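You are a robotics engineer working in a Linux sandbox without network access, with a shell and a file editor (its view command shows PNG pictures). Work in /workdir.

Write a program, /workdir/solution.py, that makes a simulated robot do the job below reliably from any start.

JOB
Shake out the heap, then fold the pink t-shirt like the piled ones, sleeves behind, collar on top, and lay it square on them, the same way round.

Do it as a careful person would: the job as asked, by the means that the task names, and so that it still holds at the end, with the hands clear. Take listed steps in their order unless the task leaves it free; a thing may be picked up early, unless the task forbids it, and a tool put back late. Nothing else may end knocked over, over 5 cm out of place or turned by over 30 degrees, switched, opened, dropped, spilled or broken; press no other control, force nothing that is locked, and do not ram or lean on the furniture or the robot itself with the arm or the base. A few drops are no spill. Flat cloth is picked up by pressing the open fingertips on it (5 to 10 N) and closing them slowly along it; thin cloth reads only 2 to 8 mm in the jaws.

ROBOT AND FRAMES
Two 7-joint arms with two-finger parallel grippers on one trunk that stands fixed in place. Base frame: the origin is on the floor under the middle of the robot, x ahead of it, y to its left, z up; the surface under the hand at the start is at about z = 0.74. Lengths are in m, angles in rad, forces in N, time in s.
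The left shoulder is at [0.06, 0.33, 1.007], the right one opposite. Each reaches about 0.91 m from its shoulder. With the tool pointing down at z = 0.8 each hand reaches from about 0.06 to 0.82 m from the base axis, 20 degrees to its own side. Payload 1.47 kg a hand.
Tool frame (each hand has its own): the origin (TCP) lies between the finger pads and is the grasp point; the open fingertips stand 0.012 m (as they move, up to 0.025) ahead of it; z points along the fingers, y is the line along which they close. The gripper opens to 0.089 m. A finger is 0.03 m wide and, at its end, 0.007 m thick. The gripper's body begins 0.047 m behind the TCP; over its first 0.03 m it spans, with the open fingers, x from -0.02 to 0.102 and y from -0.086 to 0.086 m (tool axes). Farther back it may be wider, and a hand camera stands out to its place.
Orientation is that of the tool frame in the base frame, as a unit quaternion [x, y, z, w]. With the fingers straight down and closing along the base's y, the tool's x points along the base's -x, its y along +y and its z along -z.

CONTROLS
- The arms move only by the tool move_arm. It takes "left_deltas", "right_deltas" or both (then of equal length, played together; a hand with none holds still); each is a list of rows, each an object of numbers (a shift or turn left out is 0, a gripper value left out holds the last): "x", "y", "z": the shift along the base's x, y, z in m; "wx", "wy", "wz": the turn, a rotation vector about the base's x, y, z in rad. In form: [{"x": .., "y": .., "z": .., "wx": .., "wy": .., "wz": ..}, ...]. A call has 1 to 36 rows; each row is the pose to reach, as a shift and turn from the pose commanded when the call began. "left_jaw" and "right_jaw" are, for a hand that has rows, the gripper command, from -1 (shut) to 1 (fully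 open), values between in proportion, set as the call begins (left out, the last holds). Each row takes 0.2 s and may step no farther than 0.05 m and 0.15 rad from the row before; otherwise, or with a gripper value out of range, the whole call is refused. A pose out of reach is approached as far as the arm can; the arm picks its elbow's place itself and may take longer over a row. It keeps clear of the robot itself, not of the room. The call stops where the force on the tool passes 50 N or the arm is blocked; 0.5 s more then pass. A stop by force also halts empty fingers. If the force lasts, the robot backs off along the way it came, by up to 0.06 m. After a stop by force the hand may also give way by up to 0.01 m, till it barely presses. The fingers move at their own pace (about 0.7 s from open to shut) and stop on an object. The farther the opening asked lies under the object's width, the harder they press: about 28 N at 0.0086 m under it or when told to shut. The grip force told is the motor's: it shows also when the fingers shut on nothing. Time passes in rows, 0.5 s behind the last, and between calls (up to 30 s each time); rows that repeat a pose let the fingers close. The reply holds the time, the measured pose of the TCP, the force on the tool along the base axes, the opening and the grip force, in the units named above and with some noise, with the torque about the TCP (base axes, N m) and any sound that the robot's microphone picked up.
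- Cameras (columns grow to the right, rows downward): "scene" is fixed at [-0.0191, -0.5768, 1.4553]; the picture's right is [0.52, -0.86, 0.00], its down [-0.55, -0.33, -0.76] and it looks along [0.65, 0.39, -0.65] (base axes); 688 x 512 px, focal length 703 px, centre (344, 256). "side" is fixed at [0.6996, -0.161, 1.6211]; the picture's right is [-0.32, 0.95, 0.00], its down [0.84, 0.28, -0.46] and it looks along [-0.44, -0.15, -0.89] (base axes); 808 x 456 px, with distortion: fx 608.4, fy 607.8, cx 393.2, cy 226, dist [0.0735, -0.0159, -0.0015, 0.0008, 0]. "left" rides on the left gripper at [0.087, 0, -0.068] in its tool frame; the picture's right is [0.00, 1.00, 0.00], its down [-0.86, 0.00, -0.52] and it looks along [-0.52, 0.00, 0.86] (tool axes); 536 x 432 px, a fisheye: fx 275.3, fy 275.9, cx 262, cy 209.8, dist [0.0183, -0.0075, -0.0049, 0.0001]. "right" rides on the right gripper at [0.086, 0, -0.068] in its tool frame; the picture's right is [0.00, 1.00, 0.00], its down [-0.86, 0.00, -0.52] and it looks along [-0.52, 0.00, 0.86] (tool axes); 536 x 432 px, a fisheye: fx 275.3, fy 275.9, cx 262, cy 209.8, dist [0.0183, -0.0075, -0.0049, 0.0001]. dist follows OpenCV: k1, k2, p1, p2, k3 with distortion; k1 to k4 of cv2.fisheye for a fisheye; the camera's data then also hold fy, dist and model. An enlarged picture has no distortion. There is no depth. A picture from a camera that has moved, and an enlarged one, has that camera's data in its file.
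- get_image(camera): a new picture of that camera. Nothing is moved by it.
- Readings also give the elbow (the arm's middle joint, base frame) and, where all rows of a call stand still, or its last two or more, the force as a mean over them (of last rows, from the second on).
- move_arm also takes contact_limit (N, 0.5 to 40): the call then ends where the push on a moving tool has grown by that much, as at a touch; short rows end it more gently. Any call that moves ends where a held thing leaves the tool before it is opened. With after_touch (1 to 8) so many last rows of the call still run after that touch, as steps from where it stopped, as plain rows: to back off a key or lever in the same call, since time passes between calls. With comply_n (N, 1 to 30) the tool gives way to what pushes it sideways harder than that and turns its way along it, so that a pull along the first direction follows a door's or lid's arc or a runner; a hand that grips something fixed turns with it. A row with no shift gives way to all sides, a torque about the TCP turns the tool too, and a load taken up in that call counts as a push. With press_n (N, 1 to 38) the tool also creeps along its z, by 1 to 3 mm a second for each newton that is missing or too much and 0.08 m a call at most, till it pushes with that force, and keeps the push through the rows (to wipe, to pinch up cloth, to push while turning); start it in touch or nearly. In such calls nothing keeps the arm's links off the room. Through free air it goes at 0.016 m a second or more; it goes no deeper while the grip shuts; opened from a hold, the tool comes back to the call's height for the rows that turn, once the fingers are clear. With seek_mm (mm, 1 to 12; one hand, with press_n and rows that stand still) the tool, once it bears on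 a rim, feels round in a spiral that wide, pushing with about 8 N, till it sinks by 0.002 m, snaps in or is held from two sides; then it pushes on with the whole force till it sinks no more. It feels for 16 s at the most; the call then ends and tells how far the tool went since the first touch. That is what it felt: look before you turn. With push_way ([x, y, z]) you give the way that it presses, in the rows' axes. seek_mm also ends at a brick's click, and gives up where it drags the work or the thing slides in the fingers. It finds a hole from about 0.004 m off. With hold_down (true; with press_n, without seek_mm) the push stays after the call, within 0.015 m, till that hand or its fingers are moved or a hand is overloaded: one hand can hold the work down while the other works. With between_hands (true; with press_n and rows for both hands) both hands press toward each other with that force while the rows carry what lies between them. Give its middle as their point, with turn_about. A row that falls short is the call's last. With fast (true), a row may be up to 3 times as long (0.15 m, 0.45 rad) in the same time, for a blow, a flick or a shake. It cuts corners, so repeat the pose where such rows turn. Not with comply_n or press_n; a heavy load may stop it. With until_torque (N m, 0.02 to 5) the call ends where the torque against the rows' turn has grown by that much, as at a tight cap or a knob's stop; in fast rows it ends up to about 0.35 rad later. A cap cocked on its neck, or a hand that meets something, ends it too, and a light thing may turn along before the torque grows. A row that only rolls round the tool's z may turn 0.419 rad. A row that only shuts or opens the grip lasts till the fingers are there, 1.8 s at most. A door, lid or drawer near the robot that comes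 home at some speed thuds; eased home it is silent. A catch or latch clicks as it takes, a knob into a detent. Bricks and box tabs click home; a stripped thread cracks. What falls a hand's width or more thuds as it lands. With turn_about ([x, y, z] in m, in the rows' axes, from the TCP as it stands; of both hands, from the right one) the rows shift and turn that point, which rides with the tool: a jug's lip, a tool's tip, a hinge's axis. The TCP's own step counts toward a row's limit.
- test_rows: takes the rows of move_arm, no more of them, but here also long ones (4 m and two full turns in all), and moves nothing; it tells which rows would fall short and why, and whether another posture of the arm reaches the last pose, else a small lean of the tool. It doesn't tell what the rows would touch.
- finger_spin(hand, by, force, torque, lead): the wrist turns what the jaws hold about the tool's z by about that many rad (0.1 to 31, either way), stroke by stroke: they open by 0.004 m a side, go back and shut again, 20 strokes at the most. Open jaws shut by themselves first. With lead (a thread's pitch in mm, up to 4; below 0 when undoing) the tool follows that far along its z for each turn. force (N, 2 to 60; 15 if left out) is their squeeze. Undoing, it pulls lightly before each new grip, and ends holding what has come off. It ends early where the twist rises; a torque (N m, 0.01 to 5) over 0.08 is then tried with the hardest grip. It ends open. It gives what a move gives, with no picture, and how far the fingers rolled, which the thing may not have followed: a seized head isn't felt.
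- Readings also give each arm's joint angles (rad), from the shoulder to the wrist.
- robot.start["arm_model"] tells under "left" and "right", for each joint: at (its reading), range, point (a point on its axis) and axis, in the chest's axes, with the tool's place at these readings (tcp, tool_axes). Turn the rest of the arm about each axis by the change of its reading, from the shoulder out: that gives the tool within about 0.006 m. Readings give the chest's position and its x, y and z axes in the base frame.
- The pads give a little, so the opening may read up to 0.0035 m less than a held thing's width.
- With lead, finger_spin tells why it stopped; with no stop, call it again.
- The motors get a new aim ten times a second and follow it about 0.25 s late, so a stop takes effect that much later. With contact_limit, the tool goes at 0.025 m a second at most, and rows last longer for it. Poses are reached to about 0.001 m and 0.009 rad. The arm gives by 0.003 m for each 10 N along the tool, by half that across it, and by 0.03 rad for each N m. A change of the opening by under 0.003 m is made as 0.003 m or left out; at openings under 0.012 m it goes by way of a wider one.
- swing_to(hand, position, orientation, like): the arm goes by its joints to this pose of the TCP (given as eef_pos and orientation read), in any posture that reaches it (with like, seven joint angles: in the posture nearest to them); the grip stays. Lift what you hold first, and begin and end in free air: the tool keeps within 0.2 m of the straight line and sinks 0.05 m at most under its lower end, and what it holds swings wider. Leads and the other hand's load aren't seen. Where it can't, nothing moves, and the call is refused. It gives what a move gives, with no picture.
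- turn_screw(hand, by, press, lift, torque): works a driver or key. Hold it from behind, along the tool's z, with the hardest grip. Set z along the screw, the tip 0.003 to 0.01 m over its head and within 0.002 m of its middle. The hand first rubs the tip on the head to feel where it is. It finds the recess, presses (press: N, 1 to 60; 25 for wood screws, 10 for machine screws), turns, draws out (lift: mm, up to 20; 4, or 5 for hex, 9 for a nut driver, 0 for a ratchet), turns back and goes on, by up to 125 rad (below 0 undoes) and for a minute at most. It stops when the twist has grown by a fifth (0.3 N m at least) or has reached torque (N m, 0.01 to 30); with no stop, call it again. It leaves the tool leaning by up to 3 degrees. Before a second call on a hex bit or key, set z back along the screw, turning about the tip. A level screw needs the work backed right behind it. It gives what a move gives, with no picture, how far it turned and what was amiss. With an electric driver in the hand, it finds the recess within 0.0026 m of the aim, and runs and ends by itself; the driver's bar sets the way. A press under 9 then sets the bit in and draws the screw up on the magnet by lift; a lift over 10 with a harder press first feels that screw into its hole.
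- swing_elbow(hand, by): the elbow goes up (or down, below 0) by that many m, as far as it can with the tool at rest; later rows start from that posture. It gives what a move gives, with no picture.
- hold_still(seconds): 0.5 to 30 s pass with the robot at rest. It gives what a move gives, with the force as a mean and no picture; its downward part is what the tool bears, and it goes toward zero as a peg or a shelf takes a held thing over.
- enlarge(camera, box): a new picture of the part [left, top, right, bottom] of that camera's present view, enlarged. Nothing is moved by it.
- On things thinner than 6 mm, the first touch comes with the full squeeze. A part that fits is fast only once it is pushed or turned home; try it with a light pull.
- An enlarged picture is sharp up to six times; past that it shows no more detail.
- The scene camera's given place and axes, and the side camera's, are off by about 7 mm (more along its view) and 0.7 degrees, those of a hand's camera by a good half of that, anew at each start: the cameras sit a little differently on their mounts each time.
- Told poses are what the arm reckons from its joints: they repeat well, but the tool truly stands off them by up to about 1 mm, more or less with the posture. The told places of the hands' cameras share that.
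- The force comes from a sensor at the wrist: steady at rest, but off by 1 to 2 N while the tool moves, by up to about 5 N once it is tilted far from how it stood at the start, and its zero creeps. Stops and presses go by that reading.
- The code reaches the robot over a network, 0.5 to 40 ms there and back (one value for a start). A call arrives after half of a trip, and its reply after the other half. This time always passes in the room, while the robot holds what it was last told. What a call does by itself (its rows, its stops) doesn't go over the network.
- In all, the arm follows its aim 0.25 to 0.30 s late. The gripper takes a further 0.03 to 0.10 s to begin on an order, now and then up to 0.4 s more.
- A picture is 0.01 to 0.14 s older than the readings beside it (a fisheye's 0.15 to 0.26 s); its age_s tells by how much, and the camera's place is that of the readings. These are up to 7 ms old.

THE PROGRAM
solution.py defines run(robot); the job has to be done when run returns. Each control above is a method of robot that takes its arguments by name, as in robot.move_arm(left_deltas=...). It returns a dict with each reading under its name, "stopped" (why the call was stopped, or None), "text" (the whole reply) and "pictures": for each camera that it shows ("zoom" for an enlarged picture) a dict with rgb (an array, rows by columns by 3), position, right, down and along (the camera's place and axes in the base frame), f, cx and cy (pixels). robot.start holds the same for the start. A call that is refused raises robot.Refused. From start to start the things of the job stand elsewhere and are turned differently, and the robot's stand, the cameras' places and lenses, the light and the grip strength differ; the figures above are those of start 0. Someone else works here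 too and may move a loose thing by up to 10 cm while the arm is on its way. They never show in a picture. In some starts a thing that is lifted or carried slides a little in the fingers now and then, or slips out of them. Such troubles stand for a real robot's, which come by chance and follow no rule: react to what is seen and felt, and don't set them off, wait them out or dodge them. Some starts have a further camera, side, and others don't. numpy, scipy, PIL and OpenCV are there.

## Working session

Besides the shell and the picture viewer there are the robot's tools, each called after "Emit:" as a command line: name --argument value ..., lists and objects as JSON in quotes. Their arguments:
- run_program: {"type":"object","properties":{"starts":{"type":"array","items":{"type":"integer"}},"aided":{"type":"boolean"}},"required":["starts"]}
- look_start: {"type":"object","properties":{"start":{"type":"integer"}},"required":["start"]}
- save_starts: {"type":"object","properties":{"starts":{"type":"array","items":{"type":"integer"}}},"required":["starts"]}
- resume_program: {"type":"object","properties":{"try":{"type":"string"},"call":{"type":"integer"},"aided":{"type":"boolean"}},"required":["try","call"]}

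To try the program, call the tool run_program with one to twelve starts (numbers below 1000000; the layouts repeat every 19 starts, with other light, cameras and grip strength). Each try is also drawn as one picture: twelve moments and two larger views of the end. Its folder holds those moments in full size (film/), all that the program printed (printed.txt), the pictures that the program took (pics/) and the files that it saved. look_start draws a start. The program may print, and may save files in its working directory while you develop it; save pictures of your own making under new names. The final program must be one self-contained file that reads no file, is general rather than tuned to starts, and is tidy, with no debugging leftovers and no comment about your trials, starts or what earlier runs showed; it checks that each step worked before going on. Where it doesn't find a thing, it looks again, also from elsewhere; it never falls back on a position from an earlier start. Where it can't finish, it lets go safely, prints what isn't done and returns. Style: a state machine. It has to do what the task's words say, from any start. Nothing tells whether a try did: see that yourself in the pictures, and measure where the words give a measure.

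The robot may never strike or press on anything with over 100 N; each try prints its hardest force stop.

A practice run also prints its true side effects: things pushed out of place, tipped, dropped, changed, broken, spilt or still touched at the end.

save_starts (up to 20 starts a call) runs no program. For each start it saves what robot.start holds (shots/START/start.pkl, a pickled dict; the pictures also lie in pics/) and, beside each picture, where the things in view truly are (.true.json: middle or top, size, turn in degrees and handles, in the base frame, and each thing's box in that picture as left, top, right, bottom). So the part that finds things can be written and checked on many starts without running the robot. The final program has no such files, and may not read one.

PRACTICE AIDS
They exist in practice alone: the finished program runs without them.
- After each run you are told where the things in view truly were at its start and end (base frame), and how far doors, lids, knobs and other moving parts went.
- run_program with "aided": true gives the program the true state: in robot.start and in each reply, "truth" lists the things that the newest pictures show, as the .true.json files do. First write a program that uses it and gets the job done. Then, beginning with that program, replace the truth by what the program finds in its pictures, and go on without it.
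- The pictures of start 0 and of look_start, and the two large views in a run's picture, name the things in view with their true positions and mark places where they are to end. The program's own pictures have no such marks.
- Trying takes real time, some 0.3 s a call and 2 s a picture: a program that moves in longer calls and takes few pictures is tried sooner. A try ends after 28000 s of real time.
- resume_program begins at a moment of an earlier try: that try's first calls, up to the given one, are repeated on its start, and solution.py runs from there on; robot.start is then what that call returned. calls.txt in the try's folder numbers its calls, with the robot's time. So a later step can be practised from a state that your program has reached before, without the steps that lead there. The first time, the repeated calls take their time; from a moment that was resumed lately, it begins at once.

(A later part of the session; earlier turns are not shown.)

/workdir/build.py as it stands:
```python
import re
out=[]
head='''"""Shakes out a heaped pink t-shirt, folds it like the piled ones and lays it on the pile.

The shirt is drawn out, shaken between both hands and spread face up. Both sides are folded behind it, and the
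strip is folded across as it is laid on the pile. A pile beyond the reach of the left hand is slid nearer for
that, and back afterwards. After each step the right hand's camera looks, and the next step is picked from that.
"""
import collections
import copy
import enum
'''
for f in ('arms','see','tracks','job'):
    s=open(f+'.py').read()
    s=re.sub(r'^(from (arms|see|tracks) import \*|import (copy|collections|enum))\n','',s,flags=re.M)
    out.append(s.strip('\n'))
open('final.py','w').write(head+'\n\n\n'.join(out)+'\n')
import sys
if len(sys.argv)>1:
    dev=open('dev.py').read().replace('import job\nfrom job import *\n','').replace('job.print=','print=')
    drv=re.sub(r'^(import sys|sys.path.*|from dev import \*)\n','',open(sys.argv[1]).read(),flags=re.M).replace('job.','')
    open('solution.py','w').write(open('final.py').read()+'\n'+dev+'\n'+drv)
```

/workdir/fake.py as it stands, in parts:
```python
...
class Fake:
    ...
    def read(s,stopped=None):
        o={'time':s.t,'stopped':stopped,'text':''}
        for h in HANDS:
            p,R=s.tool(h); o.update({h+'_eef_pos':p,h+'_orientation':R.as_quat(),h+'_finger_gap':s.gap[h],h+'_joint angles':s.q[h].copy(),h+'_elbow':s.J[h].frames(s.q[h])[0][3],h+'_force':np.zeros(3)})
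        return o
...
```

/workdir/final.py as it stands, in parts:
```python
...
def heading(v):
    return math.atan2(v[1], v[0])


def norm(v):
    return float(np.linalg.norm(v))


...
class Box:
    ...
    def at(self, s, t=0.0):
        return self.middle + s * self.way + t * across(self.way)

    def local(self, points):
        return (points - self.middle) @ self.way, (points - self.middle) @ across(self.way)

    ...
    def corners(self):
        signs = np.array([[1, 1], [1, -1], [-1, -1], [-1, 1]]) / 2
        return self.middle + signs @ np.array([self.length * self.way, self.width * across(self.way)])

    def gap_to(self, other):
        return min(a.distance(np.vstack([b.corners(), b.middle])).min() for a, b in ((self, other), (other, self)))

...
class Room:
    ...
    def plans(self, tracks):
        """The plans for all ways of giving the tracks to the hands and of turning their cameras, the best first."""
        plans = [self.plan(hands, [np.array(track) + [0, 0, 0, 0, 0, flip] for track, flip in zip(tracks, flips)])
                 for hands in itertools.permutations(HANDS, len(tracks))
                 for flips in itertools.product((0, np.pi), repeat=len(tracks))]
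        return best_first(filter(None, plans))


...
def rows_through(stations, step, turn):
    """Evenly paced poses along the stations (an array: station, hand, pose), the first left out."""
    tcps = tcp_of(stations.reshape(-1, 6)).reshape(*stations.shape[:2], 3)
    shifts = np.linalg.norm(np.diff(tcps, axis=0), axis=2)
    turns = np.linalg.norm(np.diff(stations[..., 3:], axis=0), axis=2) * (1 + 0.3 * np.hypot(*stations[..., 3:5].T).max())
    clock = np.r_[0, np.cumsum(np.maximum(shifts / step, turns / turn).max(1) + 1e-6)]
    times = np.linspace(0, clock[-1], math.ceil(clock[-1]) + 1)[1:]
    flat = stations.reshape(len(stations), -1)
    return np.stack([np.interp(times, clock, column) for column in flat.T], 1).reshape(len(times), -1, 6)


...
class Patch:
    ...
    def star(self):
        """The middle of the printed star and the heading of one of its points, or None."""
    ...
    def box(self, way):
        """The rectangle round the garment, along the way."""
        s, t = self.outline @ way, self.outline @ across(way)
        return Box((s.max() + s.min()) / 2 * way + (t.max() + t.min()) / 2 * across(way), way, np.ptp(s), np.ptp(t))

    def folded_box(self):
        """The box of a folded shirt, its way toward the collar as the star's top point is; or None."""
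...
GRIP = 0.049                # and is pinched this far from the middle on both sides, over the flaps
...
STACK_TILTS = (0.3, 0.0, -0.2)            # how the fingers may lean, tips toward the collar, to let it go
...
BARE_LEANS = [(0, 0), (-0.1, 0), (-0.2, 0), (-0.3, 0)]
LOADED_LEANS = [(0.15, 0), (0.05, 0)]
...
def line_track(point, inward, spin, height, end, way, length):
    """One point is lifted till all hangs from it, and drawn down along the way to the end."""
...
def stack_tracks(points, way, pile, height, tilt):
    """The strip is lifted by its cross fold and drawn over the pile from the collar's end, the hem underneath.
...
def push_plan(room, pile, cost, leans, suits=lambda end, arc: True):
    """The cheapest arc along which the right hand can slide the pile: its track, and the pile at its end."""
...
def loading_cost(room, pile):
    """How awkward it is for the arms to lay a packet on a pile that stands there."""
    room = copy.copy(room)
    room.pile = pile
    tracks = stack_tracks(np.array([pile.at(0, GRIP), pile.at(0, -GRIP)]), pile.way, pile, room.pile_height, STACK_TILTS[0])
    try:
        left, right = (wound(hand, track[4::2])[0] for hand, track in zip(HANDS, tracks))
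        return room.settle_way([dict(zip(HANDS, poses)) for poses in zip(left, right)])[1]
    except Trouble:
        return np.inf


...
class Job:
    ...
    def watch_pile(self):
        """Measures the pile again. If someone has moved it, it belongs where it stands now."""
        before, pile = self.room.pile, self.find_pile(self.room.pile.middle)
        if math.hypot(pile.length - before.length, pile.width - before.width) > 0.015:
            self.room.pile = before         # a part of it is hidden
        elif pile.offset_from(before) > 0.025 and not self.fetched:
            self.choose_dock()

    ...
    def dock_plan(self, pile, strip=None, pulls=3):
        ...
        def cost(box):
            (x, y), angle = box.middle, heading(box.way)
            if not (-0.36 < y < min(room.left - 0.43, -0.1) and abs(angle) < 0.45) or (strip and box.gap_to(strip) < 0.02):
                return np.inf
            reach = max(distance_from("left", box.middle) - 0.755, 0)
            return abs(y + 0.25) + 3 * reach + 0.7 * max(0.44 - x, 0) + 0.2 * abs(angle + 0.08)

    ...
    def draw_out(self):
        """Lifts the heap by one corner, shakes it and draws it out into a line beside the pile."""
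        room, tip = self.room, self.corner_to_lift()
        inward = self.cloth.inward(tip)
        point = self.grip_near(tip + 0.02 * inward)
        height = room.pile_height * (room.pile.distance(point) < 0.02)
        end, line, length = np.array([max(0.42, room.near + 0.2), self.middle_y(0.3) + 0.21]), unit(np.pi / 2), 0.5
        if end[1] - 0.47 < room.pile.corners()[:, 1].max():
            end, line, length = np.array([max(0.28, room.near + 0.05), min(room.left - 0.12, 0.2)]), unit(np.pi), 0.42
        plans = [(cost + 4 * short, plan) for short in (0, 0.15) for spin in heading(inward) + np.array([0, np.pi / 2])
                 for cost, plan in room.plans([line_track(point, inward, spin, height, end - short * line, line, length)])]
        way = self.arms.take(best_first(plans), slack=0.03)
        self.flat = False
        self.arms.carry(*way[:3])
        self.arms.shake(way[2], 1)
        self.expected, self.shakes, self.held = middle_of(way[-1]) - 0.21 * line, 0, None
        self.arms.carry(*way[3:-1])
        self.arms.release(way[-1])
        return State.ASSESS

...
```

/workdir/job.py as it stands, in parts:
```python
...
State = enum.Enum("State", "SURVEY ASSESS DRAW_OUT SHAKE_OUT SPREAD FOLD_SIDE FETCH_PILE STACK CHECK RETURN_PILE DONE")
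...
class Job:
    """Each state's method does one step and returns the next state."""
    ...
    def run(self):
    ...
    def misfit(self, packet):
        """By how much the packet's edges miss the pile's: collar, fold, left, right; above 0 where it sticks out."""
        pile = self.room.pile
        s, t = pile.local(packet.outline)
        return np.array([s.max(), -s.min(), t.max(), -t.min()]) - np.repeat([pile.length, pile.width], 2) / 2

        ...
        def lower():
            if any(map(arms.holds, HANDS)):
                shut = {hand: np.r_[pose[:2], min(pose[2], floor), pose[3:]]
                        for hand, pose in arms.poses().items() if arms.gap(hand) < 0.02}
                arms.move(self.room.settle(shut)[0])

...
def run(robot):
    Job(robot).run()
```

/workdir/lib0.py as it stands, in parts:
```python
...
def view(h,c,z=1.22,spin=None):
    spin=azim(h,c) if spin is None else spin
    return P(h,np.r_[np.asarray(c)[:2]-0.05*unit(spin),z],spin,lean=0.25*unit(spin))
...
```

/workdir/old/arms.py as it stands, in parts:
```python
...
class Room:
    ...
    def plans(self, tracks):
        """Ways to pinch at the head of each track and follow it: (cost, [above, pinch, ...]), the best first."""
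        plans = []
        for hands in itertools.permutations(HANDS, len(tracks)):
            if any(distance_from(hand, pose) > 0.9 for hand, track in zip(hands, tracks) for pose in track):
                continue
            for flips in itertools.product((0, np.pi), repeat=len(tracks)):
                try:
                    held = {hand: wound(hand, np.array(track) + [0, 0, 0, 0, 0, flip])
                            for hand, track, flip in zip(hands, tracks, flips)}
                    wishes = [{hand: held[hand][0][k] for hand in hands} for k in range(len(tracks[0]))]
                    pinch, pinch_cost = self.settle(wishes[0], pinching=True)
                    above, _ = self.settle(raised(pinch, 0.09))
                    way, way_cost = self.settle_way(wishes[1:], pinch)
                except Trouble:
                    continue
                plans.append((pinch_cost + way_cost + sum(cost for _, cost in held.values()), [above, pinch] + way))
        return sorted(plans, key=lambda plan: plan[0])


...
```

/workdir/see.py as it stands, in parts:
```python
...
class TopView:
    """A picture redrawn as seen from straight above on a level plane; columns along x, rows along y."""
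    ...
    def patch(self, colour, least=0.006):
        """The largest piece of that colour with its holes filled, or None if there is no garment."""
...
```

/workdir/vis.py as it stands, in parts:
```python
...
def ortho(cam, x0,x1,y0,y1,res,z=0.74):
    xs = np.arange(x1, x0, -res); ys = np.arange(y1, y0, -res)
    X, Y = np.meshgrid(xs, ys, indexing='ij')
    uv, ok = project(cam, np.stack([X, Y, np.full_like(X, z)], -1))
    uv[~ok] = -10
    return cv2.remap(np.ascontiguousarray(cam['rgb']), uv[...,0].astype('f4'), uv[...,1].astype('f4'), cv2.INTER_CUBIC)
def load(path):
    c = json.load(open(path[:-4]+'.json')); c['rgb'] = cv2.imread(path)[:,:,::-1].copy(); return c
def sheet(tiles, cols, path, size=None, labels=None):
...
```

```bash
cd /workdir; mkdir -p old/c9; cp arms.py see.py tracks.py job.py old/c9/; python - <<'E'
def rep(f,a,b):
    s=open(f).read(); assert s.count(a)==1,(f,a); open(f,'w').write(s.replace(a,b))
rep('arms.py','''    turns = np.linalg.norm(np.diff(stations[..., 3:], axis=0), axis=2) * (1 + 0.3 * np.hypot(*stations[..., 3:5].T).max())
''','''    turns = np.linalg.norm(np.diff(stations[..., 3:], axis=0), axis=2)
    turns *= 1 + 0.3 * np.hypot(*stations[..., 3:5].T).max()
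''')
rep('tracks.py','''    tracks = stack_tracks(np.array([pile.at(0, GRIP), pile.at(0, -GRIP)]), pile.way, pile, room.pile_height, STACK_TILTS[0])
''','''    points = np.array([pile.at(0, GRIP), pile.at(0, -GRIP)])
    tracks = stack_tracks(points, pile.way, pile, room.pile_height, STACK_TILTS[0])
''')
rep('job.py','''            if not (-0.36 < y < min(room.left - 0.43, -0.1) and abs(angle) < 0.45) or (strip and box.gap_to(strip) < 0.02):
''','''            handy = -0.36 < y < min(room.left - 0.43, -0.1) and abs(angle) < 0.45
            if not handy or (strip and box.gap_to(strip) < 0.02):
''')
rep('job.py','''        plans = [(cost + 4 * short, plan) for short in (0, 0.15) for spin in heading(inward) + np.array([0, np.pi / 2])
                 for cost, plan in room.plans([line_track(point, inward, spin, height, end - short * line, line, length)])]
''','''        plans = []
        for short, spin in itertools.product((0, 0.15), heading(inward) + np.array([0, np.pi / 2])):
            track = line_track(point, inward, spin, height, end - short * line, line, length)
            plans += [(cost + 4 * short, plan) for cost, plan in room.plans([track])]
''')
rep('job.py','''        pile = self.room.pile
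        track, end = push_plan(self.room, pile, self.home.offset_from, LOADED_LEANS + ([] if self.packet else BARE_LEANS))
''','''        pile, leans = self.room.pile, LOADED_LEANS + ([] if self.packet else BARE_LEANS)
        track, end = push_plan(self.room, pile, self.home.offset_from, leans)
''')
E
python build.py; awk 'length>120' final.py; python -m pyflakes final.py 2>&1 | head; cp final.py solution.py; python -c "import solution"; md5sum solution.py; for n in 190 191 192 193 194 195 196 197 198 199 200 201 202 203 204 205 206 207 208; do echo -n "$n:$((n%19)) "; done
```

```text
python3.13: No module named pyflakes
7529a13a8b6c6d0b59b60e120c458ef5  solution.py
190:0 191:1 192:2 193:3 194:4 195:5 196:6 197:7 198:8 199:9 200:10 201:11 202:12 203:13 204:14 205:15 206:16 207:17 208:18 
```

Emit:
run_program --starts '[194,196,197,201,202,204,205,206,208,191,198,190]' --aided false

```text
start 194: the program ran to its end; ended at 862 s after 505 calls; force stops 0; side effects: none; picture: runs/066_start194/film.png
truly, at the start (base frame, m): pink t-shirt middle [0.593, -0.067, 0.766], its own corners (two of the hem, then the upper outer ends) [[0.607, -0.08, 0.741], [0.598, -0.013, 0.741], [0.592, 0.028, 0.745], [0.625, -0.16, 0.741]], the middle of its top edge [0.638, 0.039, 0.741], 24% lying open; folded teal t-shirt middle [0.609, -0.306, 0.771], turned -89.0 degrees
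truly, at the end (base frame, m): pink t-shirt middle [0.604, -0.308, 0.797], its own corners (two of the hem, then the upper outer ends) [[0.708, -0.278, 0.786], [0.691, -0.385, 0.786], [0.66, -0.269, 0.79], [0.64, -0.312, 0.798]], the middle of its top edge [0.708, -0.305, 0.784], 25% lying open; folded teal t-shirt middle [0.61, -0.304, 0.771], turned -91.0 degrees; folded purple t-shirt middle [0.616, -0.309, 0.75], turned -91.0 degrees
The shirt is taken off the pile again: a part of it sticks out.
The shirt is taken off the pile again: it does not fit the pile's edges.
The pink t-shirt lies folded on the pile.

start 196: the program ran to its end; ended at 2022 s after 1207 calls; force stops 0; side effects: none; picture: runs/066_start196/film.png
truly, at the start (base frame, m): pink t-shirt middle [0.524, 0.118, 0.766], its own corners (two of the hem, then the upper outer ends) [[0.543, 0.119, 0.741], [0.489, 0.158, 0.741], [0.454, 0.182, 0.745], [0.615, 0.078, 0.741]], the middle of its top edge [0.477, 0.223, 0.741], 24% lying open; folded teal t-shirt middle [0.437, -0.236, 0.771], turned -96.0 degrees; folded purple t-shirt middle [0.443, -0.241, 0.75], turned -97.0 degrees
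truly, at the end (base frame, m): pink t-shirt middle [0.604, 0.165, 0.748], its own corners (two of the hem, then the upper outer ends) [[0.464, 0.025, 0.742], [0.646, -0.085, 0.742], [0.519, 0.115, 0.744], [0.498, 0.355, 0.749]], the middle of its top edge [0.64, 0.338, 0.742], 54% lying open
The shirt is taken off the pile again: it does not fit the pile's edges.
The shirt is taken off the pile again: it does not fit the pile's edges.
DRAW_OUT: a hand holds no cloth
The shirt is taken off the pile again: it does not fit the pile's edges.
The shirt is taken off the pile again: it does not fit the pile's edges.
The shirt is taken off the pile again: it is too narrow.
Not done: SHAKE_OUT failed too often. The pink t-shirt does not lie neatly on the pile.

start 197: the program ran to its end; ended at 881 s after 508 calls; force stops 0; side effects: none; picture: runs/066_start197/film.png
truly, at the start (base frame, m): pink t-shirt middle [0.56, 0.079, 0.766], its own corners (two of the hem, then the upper outer ends) [[0.576, 0.069, 0.741], [0.553, 0.132, 0.741], [0.538, 0.171, 0.745], [0.612, -0.005, 0.741]], the middle of its top edge [0.58, 0.192, 0.741], 24% lying open; folded teal t-shirt middle [0.46, -0.198, 0.771], turned -94.0 degrees; folded purple t-shirt middle [0.466, -0.2, 0.75], turned -95.0 degrees
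truly, at the end (base frame, m): pink t-shirt middle [0.449, -0.196, 0.797], its own corners (two of the hem, then the upper outer ends) [[0.554, -0.158, 0.792], [0.533, -0.243, 0.794], [0.503, -0.17, 0.804], [0.514, -0.191, 0.797]], the middle of its top edge [0.554, -0.19, 0.788], 27% lying open; folded teal t-shirt middle [0.46, -0.198, 0.771], turned -94.0 degrees; folded purple t-shirt middle [0.466, -0.2, 0.75], turned -95.0 degrees
The shirt is taken off the pile again: a part of it sticks out.
The pink t-shirt lies folded on the pile.

start 201: the program ran to its end; ended at 613 s after 367 calls; force stops 0; side effects: none; picture: runs/066_start201/film.png
truly, at the start (base frame, m): pink t-shirt middle [0.572, -0.449, 0.766], its own corners (two of the hem, then the upper outer ends) [[0.589, -0.459, 0.741], [0.565, -0.396, 0.741], [0.55, -0.357, 0.745], [0.625, -0.533, 0.741]], the middle of its top edge [0.591, -0.336, 0.741], 24% lying open; folded teal t-shirt middle [0.559, -0.751, 0.771], turned -67.0 degrees; folded purple t-shirt middle [0.565, -0.749, 0.75], turned -68.0 degrees
truly, at the end (base frame, m): pink t-shirt middle [0.566, -0.768, 0.798], its own corners (two of the hem, then the upper outer ends) [[0.635, -0.737, 0.805], [0.686, -0.803, 0.789], [0.602, -0.715, 0.793], [0.624, -0.788, 0.798]], the middle of its top edge [0.659, -0.744, 0.783], 25% lying open; folded teal t-shirt middle [0.568, -0.756, 0.771], turned -74.0 degrees; folded purple t-shirt middle [0.58, -0.754, 0.75], turned -74.0 degrees
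SHAKE_OUT: a hand holds no cloth
The shirt is taken off the pile again: its collar does not show in the middle.
The pink t-shirt lies folded on the pile.

start 202: the program ran to its end; ended at 301 s after 172 calls; force stops 0; side effects: none; picture: runs/066_start202/film.png
truly, at the start (base frame, m): pink t-shirt middle [0.554, -0.45, 0.766], its own corners (two of the hem, then the upper outer ends) [[0.573, -0.449, 0.741], [0.519, -0.41, 0.741], [0.484, -0.386, 0.745], [0.644, -0.49, 0.741]], the middle of its top edge [0.507, -0.345, 0.741], 24% lying open; folded teal t-shirt middle [0.483, -0.7, 0.771], turned -60.0 degrees; folded purple t-shirt middle [0.488, -0.7, 0.75], turned -62.0 degrees
truly, at the end (base frame, m): pink t-shirt middle [0.488, -0.693, 0.796], its own corners (two of the hem, then the upper outer ends) [[0.529, -0.58, 0.785], [0.576, -0.695, 0.79], [0.542, -0.669, 0.789], [0.562, -0.673, 0.795]], the middle of its top edge [0.593, -0.656, 0.784], 27% lying open; folded teal t-shirt middle [0.493, -0.688, 0.771], turned -63.0 degrees; folded purple t-shirt middle [0.5, -0.693, 0.75], turned -65.0 degrees
The pink t-shirt lies folded on the pile.

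start 204: the program ran to its end; ended at 227 s after 132 calls; force stops 0; side effects: none; picture: runs/066_start204/film.png
truly, at the start (base frame, m): pink t-shirt middle [0.512, 0.051, 0.766], its own corners (two of the hem, then the upper outer ends) [[0.529, 0.042, 0.741], [0.503, 0.104, 0.741], [0.486, 0.143, 0.745], [0.567, -0.031, 0.741]], the middle of its top edge [0.527, 0.165, 0.741], 24% lying open; folded teal t-shirt middle [0.473, -0.228, 0.771], turned -110.0 degrees; folded purple t-shirt middle [0.479, -0.228, 0.75], turned -111.0 degrees
truly, at the end (base frame, m): pink t-shirt middle [0.468, -0.229, 0.797], its own corners (two of the hem, then the upper outer ends) [[0.569, -0.222, 0.786], [0.549, -0.307, 0.791], [0.504, -0.233, 0.796], [0.514, -0.284, 0.811]], the middle of its top edge [0.553, -0.273, 0.783], 26% lying open; folded teal t-shirt middle [0.473, -0.228, 0.771], turned -110.0 degrees; folded purple t-shirt middle [0.479, -0.228, 0.75], turned -111.0 degrees
The pink t-shirt lies folded on the pile.

start 205: the program ran to its end; ended at 887 s after 527 calls; force stops 0; side effects: none; picture: runs/066_start205/film.png
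truly, at the start (base frame, m): pink t-shirt middle [0.542, -0.385, 0.766], its own corners (two of the hem, then the upper outer ends) [[0.559, -0.392, 0.741], [0.529, -0.333, 0.741], [0.51, -0.295, 0.745], [0.603, -0.462, 0.741]], the middle of its top edge [0.549, -0.27, 0.741], 24% lying open; folded teal t-shirt middle [0.548, -0.711, 0.771], turned -69.0 degrees; folded purple t-shirt middle [0.554, -0.708, 0.75], turned -70.0 degrees
truly, at the end (base frame, m): pink t-shirt middle [0.547, -0.713, 0.796], its own corners (two of the hem, then the upper outer ends) [[0.65, -0.657, 0.792], [0.665, -0.759, 0.794], [0.597, -0.673, 0.796], [0.592, -0.709, 0.789]], the middle of its top edge [0.642, -0.671, 0.793], 27% lying open; folded teal t-shirt middle [0.551, -0.706, 0.771], turned -73.0 degrees; folded purple t-shirt middle [0.56, -0.706, 0.75], turned -73.0 degrees
SHAKE_OUT: a hand holds no cloth
The pink t-shirt lies folded on the pile.

start 206: the program ran to its end; ended at 1750 s after 1032 calls; force stops 0; side effects: none; picture: runs/066_start206/film.png
truly, at the start (base frame, m): pink t-shirt middle [0.537, -0.475, 0.766], its own corners (two of the hem, then the upper outer ends) [[0.552, -0.488, 0.741], [0.54, -0.422, 0.741], [0.532, -0.381, 0.745], [0.574, -0.567, 0.741]], the middle of its top edge [0.577, -0.367, 0.741], 24% lying open; folded teal t-shirt middle [0.5, -0.741, 0.771], turned -98.0 degrees; folded purple t-shirt middle [0.507, -0.748, 0.75], turned -99.0 degrees
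truly, at the end (base frame, m): pink t-shirt middle [0.592, -0.035, 0.747], its own corners (two of the hem, then the upper outer ends) [[0.463, -0.074, 0.763], [0.646, -0.29, 0.742], [0.42, -0.138, 0.744], [0.655, 0.206, 0.744]], the middle of its top edge [0.522, 0.103, 0.742], 55% lying open
The shirt is taken off the pile again: it does not fit the pile's edges.
DRAW_OUT: a hand holds no cloth
The shirt is taken off the pile again: it does not fit the pile's edges.
SHAKE_OUT: a hand holds no cloth
Not done: SHAKE_OUT failed too often. The pink t-shirt does not lie neatly on the pile.

start 208: the program ran to its end; ended at 279 s after 153 calls; force stops 0; side effects: none; picture: runs/066_start208/film.png
truly, at the start (base frame, m): pink t-shirt middle [0.608, 0.035, 0.766], its own corners (two of the hem, then the upper outer ends) [[0.623, 0.023, 0.741], [0.608, 0.088, 0.741], [0.597, 0.129, 0.745], [0.649, -0.055, 0.741]], the middle of its top edge [0.642, 0.145, 0.741], 24% lying open; folded teal t-shirt middle [0.612, -0.348, 0.771], turned -111.0 degrees; folded purple t-shirt middle [0.617, -0.347, 0.75], turned -112.0 degrees
truly, at the end (base frame, m): pink t-shirt middle [0.609, -0.34, 0.795], its own corners (two of the hem, then the upper outer ends) [[0.694, -0.359, 0.793], [0.684, -0.434, 0.789], [0.672, -0.344, 0.803], [0.641, -0.354, 0.801]], the middle of its top edge [0.709, -0.375, 0.785], 28% lying open; folded teal t-shirt middle [0.616, -0.339, 0.771], turned -111.0 degrees; folded purple t-shirt middle [0.62, -0.342, 0.75], turned -111.0 degrees
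The pink t-shirt lies folded on the pile.

start 191: the program ran to its end; ended at 282 s after 172 calls; force stops 0; side effects: none; picture: runs/066_start191/film.png
truly, at the start (base frame, m): pink t-shirt middle [0.473, -0.442, 0.766], its own corners (two of the hem, then the upper outer ends) [[0.491, -0.448, 0.741], [0.454, -0.392, 0.741], [0.431, -0.357, 0.745], [0.542, -0.512, 0.741]], the middle of its top edge [0.467, -0.327, 0.741], 24% lying open; folded teal t-shirt middle [0.402, -0.798, 0.771], turned -121.0 degrees; folded purple t-shirt middle [0.406, -0.796, 0.75], turned -122.0 degrees
truly, at the end (base frame, m): pink t-shirt middle [0.398, -0.787, 0.798], its own corners (two of the hem, then the upper outer ends) [[0.48, -0.803, 0.786], [0.452, -0.856, 0.793], [0.442, -0.807, 0.797], [0.447, -0.814, 0.797]], the middle of its top edge [0.497, -0.835, 0.783], 28% lying open; folded teal t-shirt middle [0.404, -0.799, 0.771], turned -123.0 degrees; folded purple t-shirt middle [0.406, -0.801, 0.75], turned -124.0 degrees
The pink t-shirt lies folded on the pile.

start 198: the program ran to its end; ended at 254 s after 155 calls; force stops 0; side effects: none; picture: runs/066_start198/film.png
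truly, at the start (base frame, m): pink t-shirt middle [0.637, -0.123, 0.766], its own corners (two of the hem, then the upper outer ends) [[0.654, -0.132, 0.741], [0.628, -0.07, 0.741], [0.611, -0.031, 0.745], [0.693, -0.204, 0.741]], the middle of its top edge [0.652, -0.009, 0.741], 24% lying open; folded teal t-shirt middle [0.682, -0.345, 0.771], turned -80.0 degrees; folded purple t-shirt middle [0.69, -0.337, 0.75], turned -81.0 degrees
truly, at the end (base frame, m): pink t-shirt middle [0.672, -0.35, 0.796], its own corners (two of the hem, then the upper outer ends) [[0.754, -0.305, 0.787], [0.784, -0.387, 0.787], [0.71, -0.341, 0.788], [0.713, -0.305, 0.798]], the middle of its top edge [0.781, -0.347, 0.804], 26% lying open; folded teal t-shirt middle [0.68, -0.35, 0.771], turned -84.0 degrees; folded purple t-shirt middle [0.689, -0.347, 0.75], turned -84.0 degrees
The pink t-shirt lies folded on the pile.

start 190: the program ran to its end; ended at 457 s after 274 calls; force stops 0; side effects: none; picture: runs/066_start190/film.png
truly, at the start (base frame, m): pink t-shirt middle [0.555, -0.416, 0.766], its own corners (two of the hem, then the upper outer ends) [[0.572, -0.425, 0.741], [0.543, -0.364, 0.741], [0.525, -0.326, 0.745], [0.614, -0.496, 0.741]], the middle of its top edge [0.565, -0.302, 0.741], 23% lying open; folded teal t-shirt middle [0.441, -0.633, 0.771], turned -89.0 degrees; folded purple t-shirt middle [0.448, -0.632, 0.75], turned -90.0 degrees
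truly, at the end (base frame, m): pink t-shirt middle [0.423, -0.633, 0.795], its own corners (two of the hem, then the upper outer ends) [[0.528, -0.591, 0.786], [0.523, -0.704, 0.791], [0.47, -0.61, 0.788], [0.457, -0.665, 0.792]], the middle of its top edge [0.531, -0.636, 0.783], 27% lying open; folded teal t-shirt middle [0.434, -0.627, 0.771], turned -95.0 degrees; folded purple t-shirt middle [0.439, -0.635, 0.75], turned -94.0 degrees
SHAKE_OUT: a hand holds no cloth
The pink t-shirt lies folded on the pile.
```

```bash
cd /workdir; ls runs/066_start196 runs/066_start196/pics | head -150; cat vis.py; cat fake.py; cat summ.py
```

```text
runs/066_start196:
calls.txt
film
film.png
pics
printed.txt
solution.py

runs/066_start196/pics:
000_left.json
000_left.png
000_right.json
000_right.png
000_scene.json
000_scene.png
000_side.json
000_side.png
006_right.json
006_right.png
009_left.json
009_left.png
019_zoom.json
019_zoom.png
022_zoom.json
022_zoom.png
040_zoom.json
040_zoom.png
064_zoom.json
064_zoom.png
085_zoom.json
085_zoom.png
089_zoom.json
089_zoom.png
1006_zoom.json
1006_zoom.png
1010_zoom.json
1010_zoom.png
1024_zoom.json
1024_zoom.png
1038_zoom.json
1038_zoom.png
1055_zoom.json
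1055_zoom.png
1058_zoom.json
1058_zoom.png
106_zoom.json
106_zoom.png
1072_zoom.json
1072_zoom.png
1085_zoom.json
1085_zoom.png
1101_zoom.json
1101_zoom.png
1105_zoom.json
1105_zoom.png
1108_zoom.json
1108_zoom.png
1124_zoom.json
1124_zoom.png
1138_zoom.json
1138_zoom.png
1158_zoom.json
1158_zoom.png
1162_zoom.json
1162_zoom.png
1177_zoom.json
1177_zoom.png
1190_zoom.json
1190_zoom.png
1203_zoom.json
1203_zoom.png
1207_zoom.json
1207_zoom.png
1210_zoom.json
1210_zoom.png
122_zoom.json
122_zoom.png
1239_zoom.json
1239_zoom.png
1253_zoom.json
1253_zoom.png
1273_zoom.json
1273_zoom.png
136_zoom.json
136_zoom.png
140_zoom.json
140_zoom.png
143_zoom.json
143_zoom.png
159_zoom.json
159_zoom.png
179_zoom.json
179_zoom.png
194_zoom.json
194_zoom.png
212_zoom.json
212_zoom.png
229_zoom.json
229_zoom.png
232_zoom.json
232_zoom.png
250_zoom.json
250_zoom.png
267_zoom.json
267_zoom.png
284_zoom.json
284_zoom.png
301_zoom.json
301_zoom.png
319_zoom.json
319_zoom.png
333_zoom.json
333_zoom.png
350_zoom.json
350_zoom.png
367_zoom.json
367_zoom.png
386_zoom.json
386_zoom.png
401_zoom.json
401_zoom.png
418_zoom.json
418_zoom.png
434_zoom.json
434_zoom.png
451_zoom.json
451_zoom.png
466_zoom.json
466_zoom.png
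482_zoom.json
482_zoom.png
486_zoom.json
486_zoom.png
501_zoom.json
501_zoom.png
517_zoom.json
517_zoom.png
533_zoom.json
533_zoom.png
550_zoom.json
550_zoom.png
567_zoom.json
567_zoom.png
582_zoom.json
582_zoom.png
599_zoom.json
599_zoom.png
615_zoom.json
615_zoom.png
619_zoom.json
import numpy as np, cv2, json, pickle
def project(cam, P):
    d = np.asarray(P, float) - np.asarray(cam['position'])
    x, y, z = d @ np.asarray(cam['right']), d @ np.asarray(cam['down']), d @ np.asarray(cam['along'])
    fx, fy = cam['f'], cam.get('fy', cam['f'])
    if cam.get('model') == 'fisheye':
        r = np.hypot(x, y) + 1e-12; th = np.arctan2(r, z); k = cam['dist']; t2 = th*th
        td = th*(1+t2*(k[0]+t2*(k[1]+t2*(k[2]+t2*k[3]))))
        u, v, ok = x/r*td, y/r*td, th < 1.25
    else:
        ok = z > 1e-3; z = np.where(ok, z, 1); u, v = x/z, y/z
        if 'dist' in cam:
            k1,k2,p1,p2,k3 = cam['dist']; r2 = u*u+v*v; ok = ok & (r2 < 1.5)
            s = 1+r2*(k1+r2*(k2+r2*k3))
            u, v = u*s+2*p1*u*v+p2*(r2+2*u*u), v*s+p1*(r2+2*v*v)+2*p2*u*v
    return np.stack([fx*u+cam['cx'], fy*v+cam['cy']], -1), ok
def ortho(cam, x0,x1,y0,y1,res,z=0.74):
    xs = np.arange(x1, x0, -res); ys = np.arange(y1, y0, -res)
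    X, Y = np.meshgrid(xs, ys, indexing='ij')
    uv, ok = project(cam, np.stack([X, Y, np.full_like(X, z)], -1))
    uv[~ok] = -10
    return cv2.remap(np.ascontiguousarray(cam['rgb']), uv[...,0].astype('f4'), uv[...,1].astype('f4'), cv2.INTER_CUBIC)
def load(path):
    c = json.load(open(path[:-4]+'.json')); c['rgb'] = cv2.imread(path)[:,:,::-1].copy(); return c
def sheet(tiles, cols, path, size=None, labels=None):
    out=[]
    for i,t in enumerate(tiles):
        t=np.ascontiguousarray(t)
        if size: t=cv2.resize(t,size,interpolation=cv2.INTER_AREA)
        else: t=t.copy()
        if labels: cv2.putText(t,str(labels[i]),(4,16),0,0.5,(0,0,0),3); cv2.putText(t,str(labels[i]),(4,16),0,0.5,(255,255,0),1)
        out.append(t)
    while len(out)%cols: out.append(out[0]*0)
    cv2.imwrite(path, np.vstack([np.hstack(out[i:i+cols]) for i in range(0,len(out),cols)])[:,:,::-1])
"""Offline replay: fake.py RUN [starts] - the job on a kinematic robot with a run's recorded pictures."""
import sys,glob,pickle,os,time
from job import *
import job
from vis import load
np.set_printoptions(suppress=True,precision=2,linewidth=200)
class End(Exception): pass
class Fake:
    class Refused(Exception): pass
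    def __init__(s,d):
        n=int(d.split('start')[1].split('_')[0]); s.start=pickle.load(open(f'shots/{n%19}/start.pkl','rb'))
        s.J={h:Joints(s.start,h) for h in HANDS}; s.q={h:np.array(s.start[h+'_joint angles']) for h in HANDS}
        s.gap={h:0.0888 for h in HANDS}; s.t=0; s.pics=[f for f in sorted(glob.glob(d+'/pics/*.png')) if '000_' not in f]
        s.stats=[]; s.swings=0; s.short=0
        s.start.update(s.read())
    def tool(s,h,q=None):
        p,a=s.J[h].frames(s.q[h] if q is None else q); return p[7],Rotation.from_matrix(a[7:].T)
    def read(s,stopped=None):
        o={'time':s.t,'stopped':stopped,'text':''}
        for h in HANDS:
            p,R=s.tool(h); o.update({h+'_eef_pos':p,h+'_orientation':R.as_quat(),h+'_finger_gap':s.gap[h],h+'_joint angles':s.q[h].copy(),h+'_elbow':s.J[h].frames(s.q[h])[0][3],h+'_force':np.zeros(3)})
        return o
    def step(s,h,q,p,R):
        J=s.J[h]
        for _ in range(3):
            P,A=J.frames(q); miss=np.r_[p-P[7],(R*Rotation.from_matrix(A[7:])).as_rotvec()]
            M=np.vstack([np.cross(A[:7],P[7]-P[:7]).T,A[:7].T]); w=np.ones(7)
            for _ in range(3):
                d=w*(M.T@np.linalg.solve((M*w)@M.T+1e-4*np.eye(6),miss)); bad=((q+d<J.ranges[:,0])|(q+d>J.ranges[:,1]))&(w>0)
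                if not bad.any(): break
                w[bad]=0
            q=np.clip(q+d,*J.ranges.T)
        return q,norm(J.frames(q)[0][7]-p)+0.1*(R*s.tool(h,q)[1].inv()).magnitude()
    def follow(s,h,rows,floor=None,note=False):
        q=s.q[h]; p0,R0=s.tool(h); a=np.zeros(6)
        for r in rows:
            b=np.array([r[k] for k in 'x y z wx wy wz'.split()]); n=math.ceil(max(norm(b[:3]-a[:3])/0.05,norm(b[3:]-a[3:])/0.15,1e-3))
            for k in np.arange(1,n+1)/n:
                c=a+(b-a)*k; p,R=p0+c[:3],Rotation.from_rotvec(c[3:])*R0
                tip=p+R.apply([0,0,TIP])
                if floor and tip[2]<floor(tip): return s.step(h,q,p+[0,0,floor(tip)-tip[2]],R)[0],'touch'
                q,miss=s.step(h,q,p,R)
                if miss>0.01: return q,'short'
                if note:
                    P=s.J[h].frames(q)[0]; line=normed(P[5]*0+P[4]-P[1]); up=normed(np.array([0,0,1.])-line*line[2]); e=P[3]-P[1]
                    s.stats.append((h=='right',math.atan2(e@np.cross(line,up),e@up),q[2],P[3][1]))
            a=b
        return q,None
    def floor(s,tip):
        r=s.job.room
        return TABLE_Z+(0.042 if r.pile is None or r.pile.distance(tip[:2])==0 else 0)
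    def move_arm(s,**k):
        st=None
        for h in HANDS:
            if h+'_deltas' in k:
                s.q[h],why=s.follow(h,k[h+'_deltas'],s.floor if 'contact_limit' in k else None,True); n=len(k[h+'_deltas'])
                if why=='touch': st='touch'
                if why=='short': s.short+=1
                if 'press_n' in k:
                    p,R=s.tool(h); z=R.apply([0,0,1.]); tip=p+TIP*z; s.q[h]=s.step(h,s.q[h],p+z*(tip[2]-s.floor(tip))/-z[2],R)[0]
                if h+'_jaw' in k: s.gap[h]=(k[h+'_jaw']+1)/2*FULL_GAP or (0.005 if 'press_n' in k else 0)
        s.t+=0.2*n+0.5
        return s.read(st)
    def test_rows(s,**k):
        return {'text':' '.join('fall short' for h in HANDS if s.follow(h,k[h+'_deltas'])[1])}
    def swing_to(s,hand,position,orientation,like):
        s.swings+=1; s.q[hand]=s.step(hand,np.array(like),np.array(position),Rotation.from_quat(orientation))[0]; s.t+=1.4; return s.read()
    def get_image(s,camera,box=None):
        if not s.pics: raise End
        return {'pictures':{'zoom' if box else camera:load(s.pics.pop(0))}}
    enlarge=get_image
def replay(d,verbose=False):
    f=Fake(d); j=Job(f); f.job=j; out=[]
    job.print=lambda *a: out.append('<'+' '.join(map(str,a))[:70]+'>')
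    for st in State:
        if st not in(State.DONE,State.ASSESS):
            def w(inner=getattr(j,st.name.lower()),n=st.name[:4].lower()): out.append(n); return inner()
            setattr(j,st.name.lower(),w)
    t=time.time()
    try: j.run()
    except End: out.append('END')
    S=np.array(f.stats); R=S[S[:,0]==1]; L=S[S[:,0]==0]
    print(d[5:],'cpu %.0f'%(time.time()-t),'swings',f.swings,'short',f.short,'swivel R %.1f L %.1f J3 R %.1f L %.1f wall %.2f'%(abs(R[:,1]).max(),abs(L[:,1]).max(),abs(R[:,2]).max(),abs(L[:,2]).max(),R[:,3].min()-j.room.right),' '.join(out),flush=True)
if __name__=='__main__':
    for d in sorted(glob.glob('runs/%03d_*'%int(sys.argv[1]))):
        if len(sys.argv)<3 or d.split('start')[1] in sys.argv[2].split(','): replay(d)
import sys,glob,re
# summ.py RUN : one line of states per start, plus troubles and misfits
for d in sorted(glob.glob('runs/%03d_*'%int(sys.argv[1])),key=lambda d:int(d.split('start')[1].split('_')[0])):
    n=int(d.split('start')[1].split('_')[0]); o=[]; ex=[]; t=0
    for l in open(d+'/log.txt'):
        m=re.match(r'== (\w+) \[(\d+)\]',l)
        if m: o.append(m.group(1)[:4]+m.group(2))
        elif l.startswith('!!'): o.append('<'+l[3:90].strip()+'>')
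        elif l.startswith('   misfit'): ex.append(l.strip())
        elif 'Traceback' in l: o.append('CRASH')
        elif 'swing]' in l: o.append('~')
        m=re.search(r't=([\d.]+)',l)
        if m: t=m.group(1)
    print(f'{n}({n%19}) t={t}',' '.join(o))
    if len(sys.argv)>2:
        for e in ex[:1] if sys.argv[2]=='1' else ex: print('     ',e)
```

```bash
cd /workdir; cat drv.py; cat pk.py; head -30 runs/066_start196/calls.txt
```

```text
import sys
sys.path.insert(0,'/workdir')
from dev import *
def run(robot):
    Job.troubles=30; globals()['MOST_PACKETS']=4
    guarded(Job(robot).run)
import sys,glob,cv2,numpy as np
# pk.py RUNS : last packet picture of each run, and the film's end
I=[]
for r in sys.argv[1:]:
    for d in sorted(glob.glob('runs/%03d_*'%int(r))):
        F=sorted(glob.glob(d+'/top_*pink_*.jpg'))
        if F:
            im=cv2.resize(cv2.imread(F[-1])[60:440,60:440],(340,340)); cv2.putText(im,d[5:],(4,14),0,0.5,(255,255,255),1); I.append(im)
while len(I)%4 and len(I)>4: I.append(I[0]*0)
cv2.imwrite('v/a.jpg',np.vstack([np.hstack(I[k:k+4]) for k in range(0,len(I),4)]))
1 1.7 s swing_to
2 3.0 s swing_to
3 3.3 s test_rows
4 6.7 s move_arm
5 6.8 s get_image
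6 7.1 s test_rows
7 8.7 s move_arm
8 8.7 s get_image
9 9.0 s test_rows
10 10.9 s move_arm
11 12.9 s move_arm
12 17.2 s move_arm
13 18.4 s move_arm
14 18.4 s test_rows
15 20.8 s move_arm
16 20.8 s enlarge
17 21.4 s test_rows
18 23.4 s move_arm
19 23.4 s enlarge
20 24.9 s test_rows
21 26.8 s move_arm
22 26.9 s test_rows
23 28.1 s move_arm
24 30.9 s move_arm
25 31.8 s move_arm
26 35.0 s move_arm
27 36.5 s move_arm
28 40.6 s move_arm
29 41.6 s move_arm
30 42.6 s move_arm
```

```bash
cd /workdir; cat > rep.py <<'E'
"""rep.py RUNDIR : replay on recorded pictures; prints states with call numbers and saves labelled top views."""
import sys,glob,pickle,os
import numpy as np, cv2
import fake, job
from job import *
from vis import load,sheet
def go(d):
    f=fake.Fake(d)
    f.pics=sorted(f.pics,key=lambda p:int(os.path.basename(p).split('_')[0])); f.pics=[p for p in glob.glob(d+'/pics/*.png') if not os.path.basename(p).startswith('000_')]
    f.pics.sort(key=lambda p:int(os.path.basename(p).split('_')[0]))
    names=[int(os.path.basename(p).split('_')[0]) for p in f.pics]
    j=Job(f); f.job=j; out=[]; recs=[]
    job.print=lambda *a: out.append('<'+' '.join(map(str,a))[:70]+'>')
    cur=lambda: names[len(names)-len(f.pics)-1]
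    for st in State:
        if st not in(State.DONE,):
            def w(inner=getattr(j,st.name.lower()),n=st.name):
                r=inner()
                if n in('ASSESS','CHECK'):
                    c=j.cloth; extra=''
                    if n=='CHECK':
                        b=c.folded_box(); extra=' mis %s inset %.4f'%(np.round(j.misfit(c)*1000).astype(int),j.inset)
                        if b: extra+=' star t %.0f fill %.2f'%(1000*b.local(c.star()[0])[1],c.area/b.length/b.width)
                    out.append('%s%d%s%s'%('CHECK' if n=='CHECK' else '',cur(),extra,r.name[:4].lower()))
                    recs.append((cur(),n,r.name,c.view.rgb,c.view.origin,c.view.cell,c.middle,j.room.pile.corners()))
                return r
            setattr(j,st.name.lower(),w)
    try: j.run()
    except fake.End: out.append('END')
    print(d,' '.join(out),flush=True)
    pickle.dump(recs,open('v/%s.pkl'%os.path.basename(d),'wb'))
if __name__=='__main__':
    from multiprocessing import Pool
    with Pool(4) as p: p.map(go,sys.argv[1:],1)
E
nproc; time python rep.py runs/066_start196 runs/066_start206 runs/066_start194 runs/066_start197 runs/066_start205 runs/066_start201 runs/066_start190
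```

```text
2
runs/066_start206 20draw 37shak 57draw 75shak 95shak 115spre 138fold 153fold 167fetc <The shirt is taken off the pile again: it does not fit the pile's edge> CHECK202 mis [-7 -6 18  5] inset 0.0161 star t 5 fill 0.86draw 217chec <The shirt is taken off the pile again: its print does not show the way> CHECK233 mis [  27  131  311 -330] inset 0.0125draw 268draw 286draw <ASSESS: no pink shirt is seen whole> 343draw 358draw 377draw 392draw 409draw 425draw 442draw 457draw 474draw 492draw 509draw 524draw 570draw 587draw 606draw <While putting the pile back: no teal shirt is seen whole> <Not done: DRAW_OUT failed too often. The pink t-shirt does not lie nea>
runs/066_start197 23draw 44shak 64shak 84spre 104fold 120fold 135fetc <The shirt is taken off the pile again: a part of it sticks out.> CHECK158 mis [-6  2 16  2] inset 0.0151 star t 13 fill 0.90draw 174shak 192shak 209shak 227draw 242shak 260draw 275shak 292draw 307shak 324draw 339shak 356shak 373shak 390draw 404shak 421shak 438spre 456draw 470shak 487spre 505fold 518fold 532fetc CHECK559 mis [-3  5  1 -2] inset 0.0151 star t 12 fill 0.90done <The pink t-shirt lies folded on the pile.>
runs/066_start194 26draw 44shak 64spre 86spre 106spre 126draw 144shak 162spre 181fold 199fold 214fetc <The shirt is taken off the pile again: a part of it sticks out.> CHECK247 mis [ -1  -2  17 -10] inset 0.0129 star t -2 fill 0.87draw 265retu 283shak 300spre 318fold 332fold 345fetc <The shirt is taken off the pile again: it does not fit the pile's edge> CHECK378 mis [-6  2 19 13] inset 0.0192 star t 14 fill 0.84draw 393retu 413shak 430shak 447shak 463spre 481fold 495fold 508fetc CHECK541 mis [ 1 -2 -7  3] inset 0.0192 star t 5 fill 0.88retu CHECK555 mis [ 1 -2 -7  4] inset 0.0192 star t 5 fill 0.88done <The pink t-shirt lies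 folded on the pile.>
runs/066_start201 20draw 37shak 56draw 75shak 94shak 114spre 137fold 153fold 170fetc 189fetc <The shirt is taken off the pile again: its collar does not show in the> CHECK227 mis [ 2 -6  8  6] inset 0.0143 star t 20 fill 0.90draw 242retu 261shak 278shak 295shak 312spre 330fold 344fold 358fetc CHECK399 mis [ -4  -3 -11   2] inset 0.0143 star t 7 fill 0.90retu CHECK414 mis [ -4  -2 -16   7] inset 0.0143 star t 8 fill 0.90done <The pink t-shirt lies folded on the pile.>
runs/066_start205 23draw 40shak 60draw 78shak 98shak 117spre 140fold 155draw 171shak 189shak 207shak 224draw 240shak 256draw 271shak 288spre 309draw 324shak 341shak 358shak 375draw 389shak 406shak 423spre 443draw 458shak 475spre 496fold 512fold 530fetc CHECK566 mis [ 0 -8  1 11] inset 0.0115 star t 13 fill 0.91retu CHECK581 mis [-1 -8  0 12] inset 0.0115 star t 13 fill 0.91done <The pink t-shirt lies folded on the pile.>
runs/066_start190 20draw 37shak 57draw 74shak 95shak 114shak 133spre 158draw 174shak 191shak 209spre 228fold 242fold 256fetc CHECK300 mis [-3 -2 -1 11] inset 0.0115 star t 5 fill 0.89retu CHECK315 mis [-2 -2 -1 10] inset 0.0115 star t 5 fill 0.90done <The pink t-shirt lies folded on the pile.>
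runs/066_start196 22draw 40shak 64shak 85spre 106fold 122fold 136fetc <The shirt is taken off the pile again: it does not fit the pile's edge> CHECK159 mis [-7  0 19  9] inset 0.0171 star t -0 fill 0.85draw 179draw 194shak 212shak 229spre 250draw 267shak 284shak 301shak 319draw 333shak 350shak 367shak 386draw 401shak 418draw 434shak 451shak 466shak 482spre 501draw 517shak 533shak 550shak 567draw 582shak 599shak 615spre 634fold 647fold 660fetc <The shirt is taken off the pile again: it does not fit the pile's edge> CHECK683 mis [-2 -2 22 15] inset 0.0171 star t 9 fill 0.82draw 697chec <The shirt is taken off the pile again: its print does not show the way> CHECK728 mis [  96  -68  526 -278] inset 0.0171 star t 6 fill 0.65draw 747spre 765draw 782shak 798shak 814shak 831draw 845shak 862shak 878shak 894draw 909shak 925shak 941shak 958draw 973shak 989shak 1006spre 1024draw 1038shak 1055spre 1072fold 1085fold 1101fetc <The shirt is taken off the pile again: it does not fit the pile's edge> CHECK1124 mis [-1 -3 15 11] inset 0.0222 star t 15 fill 0.88draw 1138shak 1158spre 1177fold 1190fold 1203fetc <The shirt is taken off the pile again: it is too narrow.> CHECK1239 mis [ -6   1 -18   1] inset 0.0189 star t -7 fill 0.87draw <DRAW_OUT: the arms cannot follow any plan> 1273draw END
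real	4m11.243s
user	7m46.942s
sys	0m14.721s
```

```bash
cd /workdir; cat > zs.py <<'E'
"""zs.py RUNDIR first last : sheet of the zoom pictures as top views"""
import sys,glob,os,numpy as np,cv2
from vis import *
from see import TopView
d,a,b=sys.argv[1],int(sys.argv[2]),int(sys.argv[3]); S=int(sys.argv[4]) if len(sys.argv)>4 else 250
F=sorted([(int(os.path.basename(p).split('_')[0]),p) for p in glob.glob(d+'/pics/*_zoom.png')])
T=[];L=[]
for n,p in F:
    if a<=n<=b:
        c=load(p); al=np.array(c['along']); m=(np.array(c['position'])+al*(0.74-c['position'][2])/al[2])[:2]
        v=TopView(c,m,0.42,0.004,0.004); pt=v.patch(v.pink,0.003)
        if pt: m=pt.box(np.array([1.,0])).middle
        T.append(ortho(c,m[0]-0.3,m[0]+0.3,m[1]-0.3,m[1]+0.3,0.0015,0.744)); L.append('%d %.2f %.2f'%(n,*m))
sheet(T,min(len(T),1500//S),'v/a.jpg',(S,S),L)
E
python zs.py runs/066_start196 159 660
```

```text
(no output)
```

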